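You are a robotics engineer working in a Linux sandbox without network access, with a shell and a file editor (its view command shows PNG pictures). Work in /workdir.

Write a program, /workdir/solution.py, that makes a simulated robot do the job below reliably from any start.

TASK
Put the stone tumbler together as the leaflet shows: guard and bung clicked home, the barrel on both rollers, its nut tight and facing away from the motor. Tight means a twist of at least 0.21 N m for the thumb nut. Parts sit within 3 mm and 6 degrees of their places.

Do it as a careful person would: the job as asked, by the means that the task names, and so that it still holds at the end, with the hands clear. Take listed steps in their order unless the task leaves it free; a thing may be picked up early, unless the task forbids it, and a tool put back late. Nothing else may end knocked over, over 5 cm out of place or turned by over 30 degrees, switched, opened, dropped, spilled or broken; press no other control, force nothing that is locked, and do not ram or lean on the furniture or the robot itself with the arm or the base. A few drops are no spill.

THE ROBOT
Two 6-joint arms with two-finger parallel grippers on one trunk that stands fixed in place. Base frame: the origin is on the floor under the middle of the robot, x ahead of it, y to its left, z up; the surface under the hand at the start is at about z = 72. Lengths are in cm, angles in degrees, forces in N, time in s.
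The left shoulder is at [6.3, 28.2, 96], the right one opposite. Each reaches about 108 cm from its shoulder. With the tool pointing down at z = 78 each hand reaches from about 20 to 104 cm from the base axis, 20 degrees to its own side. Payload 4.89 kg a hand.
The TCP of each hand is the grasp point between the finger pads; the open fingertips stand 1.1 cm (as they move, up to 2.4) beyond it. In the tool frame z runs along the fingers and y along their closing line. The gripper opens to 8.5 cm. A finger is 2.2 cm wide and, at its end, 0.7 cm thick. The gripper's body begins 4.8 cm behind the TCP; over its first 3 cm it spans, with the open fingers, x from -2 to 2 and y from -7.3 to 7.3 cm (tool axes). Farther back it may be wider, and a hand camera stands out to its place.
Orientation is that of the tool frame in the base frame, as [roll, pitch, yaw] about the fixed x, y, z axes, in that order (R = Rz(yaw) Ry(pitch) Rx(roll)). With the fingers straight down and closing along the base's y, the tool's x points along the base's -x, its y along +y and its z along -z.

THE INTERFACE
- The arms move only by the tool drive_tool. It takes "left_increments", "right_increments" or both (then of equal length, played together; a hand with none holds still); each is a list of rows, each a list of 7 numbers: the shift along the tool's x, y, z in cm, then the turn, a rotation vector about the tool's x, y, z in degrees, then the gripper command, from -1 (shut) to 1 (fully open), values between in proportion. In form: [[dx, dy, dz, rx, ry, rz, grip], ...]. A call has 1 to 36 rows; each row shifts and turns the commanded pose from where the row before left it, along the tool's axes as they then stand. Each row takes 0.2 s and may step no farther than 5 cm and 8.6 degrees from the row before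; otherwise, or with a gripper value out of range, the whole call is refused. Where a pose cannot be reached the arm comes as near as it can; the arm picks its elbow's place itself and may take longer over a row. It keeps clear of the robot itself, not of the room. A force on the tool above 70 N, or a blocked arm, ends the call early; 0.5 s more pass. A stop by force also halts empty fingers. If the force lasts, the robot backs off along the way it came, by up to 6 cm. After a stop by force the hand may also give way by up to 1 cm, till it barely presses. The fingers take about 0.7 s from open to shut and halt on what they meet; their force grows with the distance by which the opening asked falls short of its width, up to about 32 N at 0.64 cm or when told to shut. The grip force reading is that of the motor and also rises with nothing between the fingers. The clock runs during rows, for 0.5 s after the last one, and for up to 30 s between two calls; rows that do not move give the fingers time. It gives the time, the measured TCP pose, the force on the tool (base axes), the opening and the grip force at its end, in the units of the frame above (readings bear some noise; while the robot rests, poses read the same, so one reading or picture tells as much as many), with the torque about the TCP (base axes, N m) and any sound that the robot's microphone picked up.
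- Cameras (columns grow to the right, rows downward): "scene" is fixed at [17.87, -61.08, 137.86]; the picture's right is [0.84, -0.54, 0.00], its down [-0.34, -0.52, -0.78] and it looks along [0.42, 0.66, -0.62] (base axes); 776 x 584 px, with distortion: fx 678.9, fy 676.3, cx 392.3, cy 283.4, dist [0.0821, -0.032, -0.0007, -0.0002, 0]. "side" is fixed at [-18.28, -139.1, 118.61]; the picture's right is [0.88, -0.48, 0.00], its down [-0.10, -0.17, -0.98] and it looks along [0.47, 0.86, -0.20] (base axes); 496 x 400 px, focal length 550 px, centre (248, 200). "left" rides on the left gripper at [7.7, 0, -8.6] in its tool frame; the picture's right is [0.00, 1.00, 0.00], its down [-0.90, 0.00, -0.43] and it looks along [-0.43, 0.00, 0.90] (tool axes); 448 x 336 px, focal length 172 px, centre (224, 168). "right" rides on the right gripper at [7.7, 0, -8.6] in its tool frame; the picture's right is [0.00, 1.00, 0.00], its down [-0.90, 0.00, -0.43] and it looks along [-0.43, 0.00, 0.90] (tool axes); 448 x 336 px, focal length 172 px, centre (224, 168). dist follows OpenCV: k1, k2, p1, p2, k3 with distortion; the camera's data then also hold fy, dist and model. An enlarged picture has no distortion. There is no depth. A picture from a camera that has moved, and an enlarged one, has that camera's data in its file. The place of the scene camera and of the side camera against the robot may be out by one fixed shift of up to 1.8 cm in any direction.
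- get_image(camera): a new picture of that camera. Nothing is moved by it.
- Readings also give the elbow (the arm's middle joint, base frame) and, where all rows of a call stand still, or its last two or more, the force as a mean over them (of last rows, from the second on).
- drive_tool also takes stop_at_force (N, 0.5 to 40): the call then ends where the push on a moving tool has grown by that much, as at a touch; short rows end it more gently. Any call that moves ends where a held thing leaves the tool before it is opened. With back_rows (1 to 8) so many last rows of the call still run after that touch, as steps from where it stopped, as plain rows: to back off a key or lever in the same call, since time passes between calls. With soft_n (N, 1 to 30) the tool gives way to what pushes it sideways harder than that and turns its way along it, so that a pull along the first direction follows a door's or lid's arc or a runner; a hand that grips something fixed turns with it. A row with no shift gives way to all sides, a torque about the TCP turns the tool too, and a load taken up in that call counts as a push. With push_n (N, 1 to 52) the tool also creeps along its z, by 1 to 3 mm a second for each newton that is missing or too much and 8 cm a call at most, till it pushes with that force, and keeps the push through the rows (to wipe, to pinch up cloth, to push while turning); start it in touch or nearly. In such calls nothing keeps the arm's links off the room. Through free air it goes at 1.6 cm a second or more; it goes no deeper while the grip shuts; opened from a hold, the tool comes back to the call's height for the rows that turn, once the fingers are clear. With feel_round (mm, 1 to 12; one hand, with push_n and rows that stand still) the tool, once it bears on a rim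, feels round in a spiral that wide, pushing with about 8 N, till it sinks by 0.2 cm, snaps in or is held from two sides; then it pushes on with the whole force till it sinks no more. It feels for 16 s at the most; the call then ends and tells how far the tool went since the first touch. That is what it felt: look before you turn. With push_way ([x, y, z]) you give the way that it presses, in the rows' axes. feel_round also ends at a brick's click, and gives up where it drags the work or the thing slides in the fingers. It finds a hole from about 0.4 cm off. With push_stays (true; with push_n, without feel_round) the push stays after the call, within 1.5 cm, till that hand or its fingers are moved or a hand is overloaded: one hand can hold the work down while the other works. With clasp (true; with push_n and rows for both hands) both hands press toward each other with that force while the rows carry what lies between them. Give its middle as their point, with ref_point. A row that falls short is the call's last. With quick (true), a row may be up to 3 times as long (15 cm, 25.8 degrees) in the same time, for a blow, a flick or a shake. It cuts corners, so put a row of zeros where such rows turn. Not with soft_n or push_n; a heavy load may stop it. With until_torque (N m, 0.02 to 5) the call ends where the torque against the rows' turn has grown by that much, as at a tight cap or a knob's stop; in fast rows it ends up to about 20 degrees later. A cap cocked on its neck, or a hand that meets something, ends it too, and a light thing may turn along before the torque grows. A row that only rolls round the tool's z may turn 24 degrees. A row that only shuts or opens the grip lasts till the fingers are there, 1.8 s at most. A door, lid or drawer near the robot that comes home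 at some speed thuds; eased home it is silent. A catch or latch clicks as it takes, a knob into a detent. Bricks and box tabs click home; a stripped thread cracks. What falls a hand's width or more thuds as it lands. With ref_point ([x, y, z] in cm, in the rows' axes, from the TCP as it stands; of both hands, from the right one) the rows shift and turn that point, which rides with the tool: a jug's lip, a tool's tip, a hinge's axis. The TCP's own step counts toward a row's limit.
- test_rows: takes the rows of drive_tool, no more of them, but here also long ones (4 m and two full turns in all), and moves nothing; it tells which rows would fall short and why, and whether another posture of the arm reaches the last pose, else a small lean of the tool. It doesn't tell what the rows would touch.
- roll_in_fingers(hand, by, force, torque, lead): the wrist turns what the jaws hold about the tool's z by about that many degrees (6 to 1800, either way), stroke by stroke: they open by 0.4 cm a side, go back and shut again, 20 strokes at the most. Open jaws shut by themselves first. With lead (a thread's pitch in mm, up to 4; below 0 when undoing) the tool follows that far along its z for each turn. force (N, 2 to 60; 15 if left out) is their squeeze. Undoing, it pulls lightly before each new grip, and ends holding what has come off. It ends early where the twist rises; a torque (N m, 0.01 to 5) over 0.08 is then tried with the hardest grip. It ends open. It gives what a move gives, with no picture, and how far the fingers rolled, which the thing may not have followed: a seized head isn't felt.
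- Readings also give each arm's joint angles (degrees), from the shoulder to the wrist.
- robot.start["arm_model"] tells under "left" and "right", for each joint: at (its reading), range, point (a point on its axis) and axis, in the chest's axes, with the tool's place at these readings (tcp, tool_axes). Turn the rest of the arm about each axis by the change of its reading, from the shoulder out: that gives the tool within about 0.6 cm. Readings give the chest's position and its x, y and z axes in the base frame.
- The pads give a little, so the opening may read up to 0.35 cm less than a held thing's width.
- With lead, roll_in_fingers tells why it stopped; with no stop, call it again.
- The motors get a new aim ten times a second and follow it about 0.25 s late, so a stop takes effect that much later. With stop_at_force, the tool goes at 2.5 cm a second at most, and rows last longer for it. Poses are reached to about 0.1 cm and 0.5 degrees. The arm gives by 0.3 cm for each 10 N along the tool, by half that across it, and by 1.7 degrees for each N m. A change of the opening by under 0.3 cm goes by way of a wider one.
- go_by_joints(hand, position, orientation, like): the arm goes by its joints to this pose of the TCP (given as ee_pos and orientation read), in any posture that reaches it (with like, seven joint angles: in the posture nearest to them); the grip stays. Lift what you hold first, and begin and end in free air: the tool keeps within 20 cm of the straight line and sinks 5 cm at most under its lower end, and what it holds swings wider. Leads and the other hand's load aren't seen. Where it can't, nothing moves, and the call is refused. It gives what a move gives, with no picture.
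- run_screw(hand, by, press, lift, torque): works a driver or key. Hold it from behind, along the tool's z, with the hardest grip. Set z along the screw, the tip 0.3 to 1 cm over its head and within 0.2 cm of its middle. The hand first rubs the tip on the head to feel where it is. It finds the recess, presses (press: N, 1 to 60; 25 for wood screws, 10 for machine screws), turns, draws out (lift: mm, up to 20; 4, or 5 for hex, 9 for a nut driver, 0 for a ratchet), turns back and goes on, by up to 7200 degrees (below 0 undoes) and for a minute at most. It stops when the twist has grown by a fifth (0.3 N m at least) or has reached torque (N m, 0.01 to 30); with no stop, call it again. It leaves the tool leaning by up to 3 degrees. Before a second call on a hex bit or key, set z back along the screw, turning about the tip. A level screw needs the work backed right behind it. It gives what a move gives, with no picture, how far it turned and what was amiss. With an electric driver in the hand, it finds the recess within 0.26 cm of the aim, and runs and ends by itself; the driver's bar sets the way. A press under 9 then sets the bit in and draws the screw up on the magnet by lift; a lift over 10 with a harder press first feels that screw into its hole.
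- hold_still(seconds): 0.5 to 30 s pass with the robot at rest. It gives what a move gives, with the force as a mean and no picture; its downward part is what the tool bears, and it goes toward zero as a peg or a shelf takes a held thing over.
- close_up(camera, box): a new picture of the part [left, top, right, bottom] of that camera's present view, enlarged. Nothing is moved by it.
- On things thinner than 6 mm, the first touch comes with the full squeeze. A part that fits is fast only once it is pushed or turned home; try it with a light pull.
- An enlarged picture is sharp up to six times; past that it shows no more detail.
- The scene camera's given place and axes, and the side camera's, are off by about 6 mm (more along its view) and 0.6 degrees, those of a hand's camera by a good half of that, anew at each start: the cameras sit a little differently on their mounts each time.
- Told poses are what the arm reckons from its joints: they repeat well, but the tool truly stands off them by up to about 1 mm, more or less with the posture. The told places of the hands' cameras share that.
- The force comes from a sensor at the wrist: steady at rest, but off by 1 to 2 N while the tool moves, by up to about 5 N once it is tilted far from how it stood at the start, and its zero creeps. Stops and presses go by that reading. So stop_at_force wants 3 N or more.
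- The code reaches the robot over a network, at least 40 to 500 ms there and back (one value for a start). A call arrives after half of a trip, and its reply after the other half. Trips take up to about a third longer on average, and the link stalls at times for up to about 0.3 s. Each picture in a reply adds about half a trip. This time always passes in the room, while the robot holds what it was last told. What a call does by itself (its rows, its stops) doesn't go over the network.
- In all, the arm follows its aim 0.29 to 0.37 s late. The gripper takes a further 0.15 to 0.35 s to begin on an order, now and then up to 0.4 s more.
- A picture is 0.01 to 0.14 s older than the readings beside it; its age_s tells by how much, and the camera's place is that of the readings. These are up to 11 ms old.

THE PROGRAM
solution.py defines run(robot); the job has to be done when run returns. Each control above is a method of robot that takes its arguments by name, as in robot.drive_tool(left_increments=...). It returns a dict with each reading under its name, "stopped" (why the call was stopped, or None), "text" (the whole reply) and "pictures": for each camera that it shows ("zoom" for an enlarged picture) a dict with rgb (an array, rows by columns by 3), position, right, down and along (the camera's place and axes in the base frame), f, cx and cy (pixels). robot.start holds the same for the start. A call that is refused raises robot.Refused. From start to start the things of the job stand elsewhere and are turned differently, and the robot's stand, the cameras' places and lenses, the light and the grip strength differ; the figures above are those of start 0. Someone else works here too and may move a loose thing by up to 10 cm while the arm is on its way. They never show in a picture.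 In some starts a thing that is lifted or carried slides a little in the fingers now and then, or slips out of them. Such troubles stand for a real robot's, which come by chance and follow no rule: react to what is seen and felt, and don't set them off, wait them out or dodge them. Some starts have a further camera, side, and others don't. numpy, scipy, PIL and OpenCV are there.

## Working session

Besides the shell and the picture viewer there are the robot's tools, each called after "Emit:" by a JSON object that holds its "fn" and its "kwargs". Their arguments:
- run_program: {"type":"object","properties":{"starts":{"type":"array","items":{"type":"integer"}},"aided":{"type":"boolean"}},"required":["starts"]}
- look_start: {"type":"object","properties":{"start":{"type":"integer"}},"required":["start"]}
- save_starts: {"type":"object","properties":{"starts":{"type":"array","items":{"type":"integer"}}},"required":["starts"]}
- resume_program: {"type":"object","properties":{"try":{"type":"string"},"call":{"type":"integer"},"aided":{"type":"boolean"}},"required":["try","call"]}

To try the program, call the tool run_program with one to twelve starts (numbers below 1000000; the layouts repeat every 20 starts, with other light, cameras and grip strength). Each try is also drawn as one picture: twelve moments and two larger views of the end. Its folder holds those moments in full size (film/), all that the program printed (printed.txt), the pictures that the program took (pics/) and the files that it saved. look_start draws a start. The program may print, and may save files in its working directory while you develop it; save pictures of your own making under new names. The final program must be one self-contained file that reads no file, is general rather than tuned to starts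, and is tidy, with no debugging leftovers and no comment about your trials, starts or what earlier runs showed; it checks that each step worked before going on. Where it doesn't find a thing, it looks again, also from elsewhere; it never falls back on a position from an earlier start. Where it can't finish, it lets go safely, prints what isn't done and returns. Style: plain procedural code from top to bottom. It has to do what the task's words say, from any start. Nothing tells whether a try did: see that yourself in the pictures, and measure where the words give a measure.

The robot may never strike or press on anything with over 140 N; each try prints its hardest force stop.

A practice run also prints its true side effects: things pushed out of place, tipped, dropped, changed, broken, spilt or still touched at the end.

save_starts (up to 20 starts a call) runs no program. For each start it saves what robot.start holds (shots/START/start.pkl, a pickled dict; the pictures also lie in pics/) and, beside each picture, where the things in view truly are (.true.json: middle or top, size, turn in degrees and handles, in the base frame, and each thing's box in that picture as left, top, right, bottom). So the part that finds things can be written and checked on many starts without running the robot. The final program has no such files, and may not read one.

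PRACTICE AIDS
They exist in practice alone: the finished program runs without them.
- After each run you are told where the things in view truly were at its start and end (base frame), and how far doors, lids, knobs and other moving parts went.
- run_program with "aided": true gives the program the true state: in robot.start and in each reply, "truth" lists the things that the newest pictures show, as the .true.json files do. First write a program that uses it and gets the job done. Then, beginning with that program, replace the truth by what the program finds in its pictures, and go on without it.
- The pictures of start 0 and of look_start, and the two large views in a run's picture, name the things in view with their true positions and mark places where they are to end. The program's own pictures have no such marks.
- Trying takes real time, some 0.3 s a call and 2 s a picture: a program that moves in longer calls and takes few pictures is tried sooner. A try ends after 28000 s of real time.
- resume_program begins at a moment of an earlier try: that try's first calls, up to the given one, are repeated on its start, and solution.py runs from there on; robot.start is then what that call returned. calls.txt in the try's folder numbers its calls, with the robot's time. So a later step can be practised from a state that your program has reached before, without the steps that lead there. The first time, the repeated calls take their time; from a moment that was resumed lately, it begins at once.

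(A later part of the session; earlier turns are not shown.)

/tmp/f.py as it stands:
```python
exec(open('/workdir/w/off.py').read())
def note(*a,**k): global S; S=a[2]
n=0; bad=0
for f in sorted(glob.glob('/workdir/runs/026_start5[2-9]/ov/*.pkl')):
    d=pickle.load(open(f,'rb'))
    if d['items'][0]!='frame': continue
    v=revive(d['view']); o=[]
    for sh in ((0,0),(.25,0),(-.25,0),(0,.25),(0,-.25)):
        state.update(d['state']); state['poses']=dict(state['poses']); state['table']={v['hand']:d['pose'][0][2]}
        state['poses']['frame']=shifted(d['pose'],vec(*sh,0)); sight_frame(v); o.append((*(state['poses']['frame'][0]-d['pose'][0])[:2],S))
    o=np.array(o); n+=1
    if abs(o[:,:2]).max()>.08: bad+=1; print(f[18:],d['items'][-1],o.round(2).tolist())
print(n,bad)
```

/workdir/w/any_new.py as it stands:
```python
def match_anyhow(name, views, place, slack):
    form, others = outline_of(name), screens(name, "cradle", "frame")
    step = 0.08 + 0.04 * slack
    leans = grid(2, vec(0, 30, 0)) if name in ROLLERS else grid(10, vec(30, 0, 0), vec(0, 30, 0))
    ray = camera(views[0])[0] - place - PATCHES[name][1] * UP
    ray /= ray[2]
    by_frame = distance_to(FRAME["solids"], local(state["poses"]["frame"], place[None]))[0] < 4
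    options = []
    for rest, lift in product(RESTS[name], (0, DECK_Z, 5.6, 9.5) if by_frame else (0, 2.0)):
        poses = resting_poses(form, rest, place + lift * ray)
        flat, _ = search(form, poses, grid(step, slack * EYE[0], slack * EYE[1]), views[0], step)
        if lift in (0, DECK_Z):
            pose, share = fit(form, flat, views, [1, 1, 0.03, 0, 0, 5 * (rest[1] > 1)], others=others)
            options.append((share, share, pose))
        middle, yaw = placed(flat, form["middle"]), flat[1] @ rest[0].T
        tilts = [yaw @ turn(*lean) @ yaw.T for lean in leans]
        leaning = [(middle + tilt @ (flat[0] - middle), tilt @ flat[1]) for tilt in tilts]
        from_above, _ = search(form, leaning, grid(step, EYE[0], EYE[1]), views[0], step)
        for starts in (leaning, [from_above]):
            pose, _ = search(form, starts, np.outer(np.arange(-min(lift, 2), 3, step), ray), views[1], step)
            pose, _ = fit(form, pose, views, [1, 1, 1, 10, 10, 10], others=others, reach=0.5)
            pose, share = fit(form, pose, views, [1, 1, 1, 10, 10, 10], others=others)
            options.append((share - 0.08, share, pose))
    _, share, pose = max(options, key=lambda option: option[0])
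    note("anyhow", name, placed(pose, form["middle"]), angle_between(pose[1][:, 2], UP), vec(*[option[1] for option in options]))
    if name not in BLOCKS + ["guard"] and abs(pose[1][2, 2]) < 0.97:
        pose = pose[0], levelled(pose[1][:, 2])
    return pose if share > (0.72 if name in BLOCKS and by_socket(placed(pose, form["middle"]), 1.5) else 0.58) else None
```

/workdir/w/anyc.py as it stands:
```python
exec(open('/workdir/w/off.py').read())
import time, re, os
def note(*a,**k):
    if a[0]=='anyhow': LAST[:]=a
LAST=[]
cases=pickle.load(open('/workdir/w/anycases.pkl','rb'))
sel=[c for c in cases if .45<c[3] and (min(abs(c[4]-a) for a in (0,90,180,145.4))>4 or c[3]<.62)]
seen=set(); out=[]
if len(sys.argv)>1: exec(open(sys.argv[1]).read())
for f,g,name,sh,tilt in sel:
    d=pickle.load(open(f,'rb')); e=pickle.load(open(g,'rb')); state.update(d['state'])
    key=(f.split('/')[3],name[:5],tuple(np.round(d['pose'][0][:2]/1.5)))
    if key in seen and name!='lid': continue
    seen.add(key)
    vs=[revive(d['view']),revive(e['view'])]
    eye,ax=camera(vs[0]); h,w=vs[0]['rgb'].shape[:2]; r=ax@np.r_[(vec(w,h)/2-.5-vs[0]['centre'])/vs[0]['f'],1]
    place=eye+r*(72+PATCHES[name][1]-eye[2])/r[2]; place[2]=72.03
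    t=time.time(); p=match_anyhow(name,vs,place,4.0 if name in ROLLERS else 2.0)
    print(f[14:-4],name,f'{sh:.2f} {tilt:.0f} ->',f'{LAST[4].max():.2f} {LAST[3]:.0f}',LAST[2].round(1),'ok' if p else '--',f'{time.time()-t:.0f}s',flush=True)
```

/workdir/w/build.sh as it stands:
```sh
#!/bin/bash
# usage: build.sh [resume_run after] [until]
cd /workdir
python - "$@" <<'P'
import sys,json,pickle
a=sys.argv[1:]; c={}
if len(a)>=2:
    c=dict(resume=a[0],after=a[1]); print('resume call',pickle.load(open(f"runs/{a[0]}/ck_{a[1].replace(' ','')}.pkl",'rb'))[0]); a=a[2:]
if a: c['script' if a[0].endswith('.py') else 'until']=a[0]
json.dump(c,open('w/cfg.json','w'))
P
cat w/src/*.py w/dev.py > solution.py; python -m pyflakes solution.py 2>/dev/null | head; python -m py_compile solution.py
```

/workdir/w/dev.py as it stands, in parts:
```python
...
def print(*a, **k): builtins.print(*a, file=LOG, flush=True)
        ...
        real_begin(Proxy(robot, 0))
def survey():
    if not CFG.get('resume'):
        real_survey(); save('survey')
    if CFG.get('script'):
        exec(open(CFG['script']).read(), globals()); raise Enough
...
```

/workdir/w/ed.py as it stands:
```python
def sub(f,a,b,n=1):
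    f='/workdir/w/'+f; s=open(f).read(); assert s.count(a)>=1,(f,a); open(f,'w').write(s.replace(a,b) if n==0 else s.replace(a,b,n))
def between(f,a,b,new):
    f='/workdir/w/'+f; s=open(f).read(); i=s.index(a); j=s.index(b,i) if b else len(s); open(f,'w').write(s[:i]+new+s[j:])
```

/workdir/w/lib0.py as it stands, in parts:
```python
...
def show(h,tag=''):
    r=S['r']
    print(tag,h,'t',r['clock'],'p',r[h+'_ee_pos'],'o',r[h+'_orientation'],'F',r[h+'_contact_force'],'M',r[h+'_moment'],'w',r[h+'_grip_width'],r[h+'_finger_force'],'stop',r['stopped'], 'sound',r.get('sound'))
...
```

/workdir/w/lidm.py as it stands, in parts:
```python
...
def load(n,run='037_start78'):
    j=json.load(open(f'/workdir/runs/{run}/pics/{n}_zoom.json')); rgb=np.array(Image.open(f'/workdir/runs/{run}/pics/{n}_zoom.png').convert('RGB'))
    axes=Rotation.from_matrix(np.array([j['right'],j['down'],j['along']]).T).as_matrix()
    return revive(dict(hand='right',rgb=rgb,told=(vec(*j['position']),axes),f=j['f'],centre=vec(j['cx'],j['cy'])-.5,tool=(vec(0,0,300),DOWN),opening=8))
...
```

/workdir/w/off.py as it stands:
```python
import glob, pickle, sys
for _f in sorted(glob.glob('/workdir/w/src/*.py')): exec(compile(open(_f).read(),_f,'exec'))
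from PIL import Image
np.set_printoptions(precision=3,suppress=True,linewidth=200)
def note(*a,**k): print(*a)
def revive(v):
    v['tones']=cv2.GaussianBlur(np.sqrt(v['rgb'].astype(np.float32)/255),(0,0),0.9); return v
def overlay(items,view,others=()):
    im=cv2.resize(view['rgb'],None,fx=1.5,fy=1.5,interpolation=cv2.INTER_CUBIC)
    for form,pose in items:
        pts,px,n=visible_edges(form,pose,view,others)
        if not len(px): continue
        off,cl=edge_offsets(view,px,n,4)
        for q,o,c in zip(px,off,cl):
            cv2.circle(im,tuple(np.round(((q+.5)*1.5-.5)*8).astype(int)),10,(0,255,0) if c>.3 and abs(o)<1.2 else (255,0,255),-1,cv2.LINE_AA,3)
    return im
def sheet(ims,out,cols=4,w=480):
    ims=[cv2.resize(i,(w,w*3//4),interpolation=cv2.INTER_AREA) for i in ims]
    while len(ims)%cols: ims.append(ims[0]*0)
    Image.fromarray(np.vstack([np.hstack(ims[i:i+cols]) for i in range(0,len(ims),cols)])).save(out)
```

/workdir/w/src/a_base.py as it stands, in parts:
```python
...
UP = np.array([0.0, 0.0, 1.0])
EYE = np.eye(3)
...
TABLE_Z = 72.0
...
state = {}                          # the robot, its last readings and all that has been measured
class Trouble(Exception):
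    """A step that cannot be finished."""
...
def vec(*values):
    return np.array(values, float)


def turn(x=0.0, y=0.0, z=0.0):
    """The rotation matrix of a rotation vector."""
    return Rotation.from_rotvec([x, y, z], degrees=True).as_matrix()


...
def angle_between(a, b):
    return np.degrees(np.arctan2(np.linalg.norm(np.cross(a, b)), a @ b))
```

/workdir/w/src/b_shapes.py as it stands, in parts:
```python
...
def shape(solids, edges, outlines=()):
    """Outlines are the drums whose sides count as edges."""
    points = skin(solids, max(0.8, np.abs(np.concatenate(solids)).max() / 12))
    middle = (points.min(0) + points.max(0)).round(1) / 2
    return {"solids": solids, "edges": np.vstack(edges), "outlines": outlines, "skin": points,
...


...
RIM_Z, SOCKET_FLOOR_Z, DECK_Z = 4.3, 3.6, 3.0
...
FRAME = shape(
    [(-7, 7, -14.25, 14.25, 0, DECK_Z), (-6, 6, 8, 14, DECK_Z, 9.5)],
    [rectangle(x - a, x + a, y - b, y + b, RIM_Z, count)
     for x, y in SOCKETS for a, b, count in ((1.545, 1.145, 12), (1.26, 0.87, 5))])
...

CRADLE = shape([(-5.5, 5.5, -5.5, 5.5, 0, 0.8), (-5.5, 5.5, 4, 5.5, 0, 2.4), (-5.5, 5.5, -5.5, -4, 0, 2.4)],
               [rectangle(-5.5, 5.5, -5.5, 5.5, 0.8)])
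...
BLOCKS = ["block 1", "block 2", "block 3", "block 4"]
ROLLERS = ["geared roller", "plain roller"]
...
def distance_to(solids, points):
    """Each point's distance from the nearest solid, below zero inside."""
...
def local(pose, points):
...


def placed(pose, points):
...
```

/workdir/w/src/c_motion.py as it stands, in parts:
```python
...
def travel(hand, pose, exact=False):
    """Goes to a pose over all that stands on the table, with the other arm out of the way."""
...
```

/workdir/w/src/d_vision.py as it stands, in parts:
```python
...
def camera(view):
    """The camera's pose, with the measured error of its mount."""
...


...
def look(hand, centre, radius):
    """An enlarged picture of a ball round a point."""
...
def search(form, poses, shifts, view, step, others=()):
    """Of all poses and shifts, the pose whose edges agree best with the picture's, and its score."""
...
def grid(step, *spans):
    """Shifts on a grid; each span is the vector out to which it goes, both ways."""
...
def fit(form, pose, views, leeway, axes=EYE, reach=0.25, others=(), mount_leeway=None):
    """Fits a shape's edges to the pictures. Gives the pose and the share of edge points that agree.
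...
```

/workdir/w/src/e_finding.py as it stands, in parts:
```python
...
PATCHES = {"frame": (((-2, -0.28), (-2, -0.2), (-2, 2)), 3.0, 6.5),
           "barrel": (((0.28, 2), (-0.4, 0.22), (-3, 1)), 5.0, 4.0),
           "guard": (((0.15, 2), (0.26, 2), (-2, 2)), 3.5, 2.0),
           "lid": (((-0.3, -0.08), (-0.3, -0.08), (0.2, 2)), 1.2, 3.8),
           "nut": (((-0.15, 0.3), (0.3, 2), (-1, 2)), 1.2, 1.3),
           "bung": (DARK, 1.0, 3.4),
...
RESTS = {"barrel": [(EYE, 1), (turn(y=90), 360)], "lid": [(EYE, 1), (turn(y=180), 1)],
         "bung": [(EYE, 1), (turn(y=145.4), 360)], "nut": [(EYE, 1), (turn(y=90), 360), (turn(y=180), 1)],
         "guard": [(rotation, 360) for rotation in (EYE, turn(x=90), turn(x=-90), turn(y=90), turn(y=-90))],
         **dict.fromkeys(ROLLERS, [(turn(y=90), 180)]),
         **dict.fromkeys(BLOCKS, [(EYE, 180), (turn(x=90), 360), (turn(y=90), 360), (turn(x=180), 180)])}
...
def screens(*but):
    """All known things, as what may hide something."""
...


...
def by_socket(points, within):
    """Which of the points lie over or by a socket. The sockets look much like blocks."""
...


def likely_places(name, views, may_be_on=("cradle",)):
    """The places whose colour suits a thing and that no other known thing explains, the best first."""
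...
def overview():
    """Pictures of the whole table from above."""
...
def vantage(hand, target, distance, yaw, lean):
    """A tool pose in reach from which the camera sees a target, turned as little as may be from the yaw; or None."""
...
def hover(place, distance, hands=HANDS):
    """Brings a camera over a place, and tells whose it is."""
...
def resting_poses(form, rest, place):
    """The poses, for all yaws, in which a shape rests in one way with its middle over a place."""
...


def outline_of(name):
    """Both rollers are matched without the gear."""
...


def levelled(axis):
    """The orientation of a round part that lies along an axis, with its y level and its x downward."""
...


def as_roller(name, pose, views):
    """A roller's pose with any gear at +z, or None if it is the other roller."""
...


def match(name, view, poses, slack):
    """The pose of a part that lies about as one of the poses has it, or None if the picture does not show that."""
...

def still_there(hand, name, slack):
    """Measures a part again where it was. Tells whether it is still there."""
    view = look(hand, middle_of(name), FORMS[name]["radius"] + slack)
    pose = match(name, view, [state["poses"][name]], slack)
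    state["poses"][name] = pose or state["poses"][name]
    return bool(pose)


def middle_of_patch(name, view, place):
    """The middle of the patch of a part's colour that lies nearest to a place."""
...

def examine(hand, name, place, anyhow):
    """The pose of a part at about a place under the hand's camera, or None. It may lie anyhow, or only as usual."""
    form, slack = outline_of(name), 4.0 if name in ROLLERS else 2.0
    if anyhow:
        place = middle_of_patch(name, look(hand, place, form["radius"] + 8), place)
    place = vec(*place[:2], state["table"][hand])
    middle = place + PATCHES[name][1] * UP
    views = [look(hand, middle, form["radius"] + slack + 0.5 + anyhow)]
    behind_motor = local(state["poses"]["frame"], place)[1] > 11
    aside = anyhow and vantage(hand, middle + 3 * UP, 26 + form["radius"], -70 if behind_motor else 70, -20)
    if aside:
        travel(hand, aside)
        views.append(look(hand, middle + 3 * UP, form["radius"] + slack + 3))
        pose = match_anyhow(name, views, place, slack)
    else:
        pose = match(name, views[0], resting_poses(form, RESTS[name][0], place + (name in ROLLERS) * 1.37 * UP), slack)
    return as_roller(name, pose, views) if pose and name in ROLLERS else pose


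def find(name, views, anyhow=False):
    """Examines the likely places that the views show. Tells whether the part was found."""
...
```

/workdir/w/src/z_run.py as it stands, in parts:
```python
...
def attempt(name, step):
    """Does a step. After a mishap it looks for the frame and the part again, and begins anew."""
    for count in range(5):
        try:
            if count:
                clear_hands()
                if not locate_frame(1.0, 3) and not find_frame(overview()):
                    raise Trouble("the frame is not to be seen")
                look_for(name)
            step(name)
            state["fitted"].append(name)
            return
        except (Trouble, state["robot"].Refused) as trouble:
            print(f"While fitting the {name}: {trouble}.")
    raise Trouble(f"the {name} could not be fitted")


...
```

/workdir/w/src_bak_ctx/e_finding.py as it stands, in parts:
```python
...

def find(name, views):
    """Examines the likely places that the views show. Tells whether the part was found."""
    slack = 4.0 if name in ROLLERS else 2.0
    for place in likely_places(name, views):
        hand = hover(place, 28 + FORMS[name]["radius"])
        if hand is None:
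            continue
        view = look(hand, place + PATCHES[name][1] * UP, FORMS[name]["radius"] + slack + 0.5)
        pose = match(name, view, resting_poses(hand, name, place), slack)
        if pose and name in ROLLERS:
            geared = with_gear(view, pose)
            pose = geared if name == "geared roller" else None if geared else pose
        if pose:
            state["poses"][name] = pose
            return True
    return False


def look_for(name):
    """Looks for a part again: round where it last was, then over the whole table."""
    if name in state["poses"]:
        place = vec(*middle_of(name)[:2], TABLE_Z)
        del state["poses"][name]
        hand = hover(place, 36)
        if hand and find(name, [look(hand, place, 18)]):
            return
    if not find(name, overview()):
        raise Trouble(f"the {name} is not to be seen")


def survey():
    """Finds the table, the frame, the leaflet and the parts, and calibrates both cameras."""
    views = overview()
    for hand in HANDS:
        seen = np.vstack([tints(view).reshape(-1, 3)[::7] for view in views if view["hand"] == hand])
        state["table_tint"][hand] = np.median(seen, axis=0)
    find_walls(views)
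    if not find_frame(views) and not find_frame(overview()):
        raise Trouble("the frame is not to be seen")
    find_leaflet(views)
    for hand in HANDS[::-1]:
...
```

```bash
cd /workdir; sed -i 's/^for f,g,name,sh,tilt in sel:/if len(sys.argv)>2: sel=[c for c in cases if re.search(sys.argv[2],c[0]+c[2])]\nfor f,g,name,sh,tilt in sel:/' w/anyc.py; python w/anyc.py w/any_new.py '039.*lid'; python - <<'P'
import pickle,collections,numpy as np
c=pickle.load(open('/workdir/w/anycases.pkl','rb'))
d=collections.defaultdict(list)
for f,g,n,s,t in c:
    if s>.55: d[n.split()[0]].append(s)
for k,v in d.items(): print(k,' '.join(f'{x*100:.0f}' for x in sorted(v)))
P
```

```text
039_start78/ov/545_1 lid 0.55 29 -> 0.88 154 [61.2 -6.8 73.9] ok 5s
039_start78/ov/553_3 lid 0.21 180 -> 0.24 180 [ 50.6 -54.4  73.3] -- 2s
039_start78/ov/561_5 lid 0.13 180 -> 0.13 0 [ 20.3 -50.6  73.3] -- 2s
039_start78/ov/569_7 lid 0.10 180 -> 0.12 0 [ 20.3 -41.1  73.3] -- 2s
039_start78/ov/604_10 lid 0.86 154 -> 0.86 154 [61.2 -6.8 73.9] ok 5s
039_start78/ov/654_15 lid 0.91 1 -> 0.91 0 [48.2 -8.1 73.3] ok 2s
039_start78/ov/695_20 lid 0.85 180 -> 0.85 180 [ 76.7 -13.8  73.3] ok 2s
039_start78/ov/736_25 lid 0.80 178 -> 0.80 180 [76.  -9.7 73.3] ok 2s
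039_start78/ov/788_30 lid 0.89 0 -> 0.89 0 [ 50.3 -12.1  73.3] ok 2s
guard 79 79 79 82 82 82 82 83 83 84 84 84 84 84 84 84 84 84 84 84 84 84 84 85 85 85 85 85 85 86 86 86 86 86 86 86 86 86 86 86 87 87 87 87 87 87 87 87 87 87 87 88 88 88 88 88 88 88 88 88 89 89 89 89 89 89 89 89 89 90 90 90 90 90 90 91 91 91 92 92 92 93 96
nut 68 68 68 69 69 70 71 72 73 78 83 87 87 89 90 90 92
barrel 89 89 89 90 91 92 92 92 92 93 93 94 94 96 96 96 96 98
geared 65 68 69 71 71 72 73 74 74 76 77 79 79 81 82 83 84 84 84 84 85 85 86 87 88
bung 79 80 80 85 86 87 87 87 89 91 92
block 56 56 56 56 56 56 57 57 57 58 58 58 59 60 60 60 60 60 61 62 62 62 62 63 63 63 63 64 65 66 66 67 67 68 68 68 68 70 71 72 72 73 73 74 75 77 79 80 81 82 84 85 86 87 87 88 88 89 90 91 91 92 92 93 93 93 93 93 94 94 94 95 95 96 96 96 97 98 98 99
plain 57 72 73 75 75 77 78 82 83 85 90
lid 56 57 57 57 58 72 78 79 80 85 86 87 88 89 89 89 89 91 91 91 92 92
```

```bash
cd /workdir/w; F=src/$(grep -l "def match_anyhow" src/*.py | xargs basename); echo $F; python - "$F" <<'P'
import sys
exec(open('ed.py').read()); F=sys.argv[1]
between(F,'def match_anyhow','def still_there','''def match_anyhow(name, views, place, slack):
    """The pose that suits two views best, for a part that may have toppled, lean or lie on something; and how well."""
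    form, others = outline_of(name), screens(name, "cradle", "frame")
    step = 0.08 + 0.04 * slack
    leans = grid(2, vec(0, 30, 0)) if name in ROLLERS else grid(10, vec(30, 0, 0), vec(0, 30, 0))
    ray = camera(views[0])[0] - place - PATCHES[name][1] * UP
    ray /= ray[2]
    by_frame = distance_to(FRAME["solids"], local(state["poses"]["frame"], place[None]))[0] < 4
    options = []
    for rest, lift in product(RESTS[name], (0, DECK_Z, 5.6, 9.5) if by_frame else (0, 2.0)):
        poses = resting_poses(form, rest, place + lift * ray)
        flat, _ = search(form, poses, grid(step, slack * EYE[0], slack * EYE[1]), views[0], step)
        if lift in (0, DECK_Z):
            pose, share = fit(form, flat, views, [1, 1, 0.03, 0, 0, 5 * (rest[1] > 1)], others=others)
            options.append((share, share, pose))
        middle, yaw = placed(flat, form["middle"]), flat[1] @ rest[0].T
        tilts = [yaw @ turn(*lean) @ yaw.T for lean in leans]
        leaning = [(middle + tilt @ (flat[0] - middle), tilt @ flat[1]) for tilt in tilts]
        for starts in (leaning, search(form, leaning, grid(step, EYE[0], EYE[1]), views[0], step)[:1]):
            pose, _ = search(form, starts, np.outer(np.arange(-min(lift, 2), 3, step), ray), views[-1], step)
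            pose, _ = fit(form, pose, views, [1, 1, 1, 10, 10, 10], others=others, reach=0.5)
            pose, share = fit(form, pose, views, [1, 1, 1, 10, 10, 10], others=others)
            options.append((share - 0.08, share, pose))
    _, share, pose = max(options, key=lambda option: option[0])
    note("anyhow", name, placed(pose, form["middle"]), angle_between(pose[1][:, 2], UP), vec(share), show=(form, pose, views[0]))
    note("  second", show=(form, pose, views[-1]))
    if name not in BLOCKS + ["guard"] and abs(pose[1][2, 2]) < 0.97:
        pose = pose[0], levelled(pose[1][:, 2])
    return pose, share


''')
between(F,'def examine(','def survey','''def find(name, views):
    """Finds a part that stands as usual, at one of the likely places that the views show."""
    form, slack = outline_of(name), 4.0 if name in ROLLERS else 2.0
    for place in likely_places(name, views):
        hand = hover(place, 28 + form["radius"])
        if hand is None:
            continue
        place = vec(*place[:2], state["table"][hand])
        view = look(hand, place + PATCHES[name][1] * UP, form["radius"] + slack + 0.5)
        pose = match(name, view, resting_poses(form, RESTS[name][0], place + (name in ROLLERS) * CRADLE_LIFT * UP), slack)
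        pose = as_roller(name, pose, [view]) if pose and name in ROLLERS else pose
        if pose:
            state["poses"][name] = pose
            return


def examine(name, place):
    """Looks at a place from two sides for a part that may lie anyhow. Gives how sure that is, and the pose."""
    form, slack = outline_of(name), 4.0 if name in ROLLERS else 2.0
    hand = hover(place, 28 + form["radius"])
    if hand is None:
        return 0.0, None
    place = vec(*middle_of_patch(name, look(hand, place, form["radius"] + 8), place)[:2], state["table"][hand])
    middle = place + PATCHES[name][1] * UP
    views = [look(hand, middle, form["radius"] + slack + 1.5)]
    behind_motor = local(state["poses"]["frame"], place)[1] > 11
    aside = vantage(hand, middle + 3 * UP, 26 + form["radius"], -70 if behind_motor else 70, -20)
    if aside:
        travel(hand, aside)
        views.append(look(hand, middle + 3 * UP, form["radius"] + slack + 3))
    pose, share = match_anyhow(name, views, place, slack)
    if name in BLOCKS:
        share -= 0.14 if by_socket(placed(pose, form["middle"]), 1.5) else 0.08
    pose = as_roller(name, pose, views) if name in ROLLERS else pose
    return (share if pose else 0.0), pose


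def places_to_search(name, last):
    """The likely places round where a part last was, and then those on the whole table."""
    hand = last and hover(vec(*last[0][:2], TABLE_Z), 36)
    if hand:
        yield from likely_places(name, [look(hand, vec(*last[0][:2], TABLE_Z), 18)], ("cradle", "frame"))
    yield from likely_places(name, overview(), ("cradle", "frame"))


def look_for(name):
    """Looks for a part again, however it lies. A doubtful match counts only if there is no better one."""
    best = 0.58, None
    for place in places_to_search(name, state["poses"].pop(name, None)):
        best = max(best, examine(name, place), key=lambda found: found[0])
        if best[0] > 0.66:
            break
    if best[1] is None:
        raise Trouble(f"the {name} is not to be seen")
    state["poses"][name] = best[1]


''')
sub('src/b_shapes.py','CRADLE = shape(','CRADLE_LIFT = 1.37\nCRADLE = shape(')
sub('src/z_run.py','for count in range(5):','for count in range(8):')
P
cd ..; grep -n "examine\|[^_]find(" w/src/*.py; python w/final.py /tmp/f.py; w/build.sh; cat w/cfg.json
```

```text
src/e_finding.py
w/src/e_finding.py:319:def find(name, views):
w/src/e_finding.py:335:def examine(name, place):
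w/src/e_finding.py:368:        best = max(best, examine(name, place), key=lambda found: found[0])
w/src/e_finding.py:389:        find(name, views)
1707 lines; longest 130
{}
```

```bash
cd /workdir/w; python - <<'P'
exec(open('ed.py').read())
sub('src/b_shapes.py','CRADLE_LIFT = 1.37\n','# The cradle holds the rollers this far off the table.\nCRADLE_LIFT = 1.37\n')
sub('src/h_level.py','''>= 6:
                return''','''>= 6:
                print(f"The nut is tightened to {max(twists):.2f} N m.")
                return''')
P
cd ..; python w/final.py && cp solution.py w/final_v2.py; cat > w/check.py <<'P'
"""check.py: reads pasted 'truly at the end' lines from stdin?  (unused)"""
P
rm w/check.py
```

```text
1709 lines; longest 130
```

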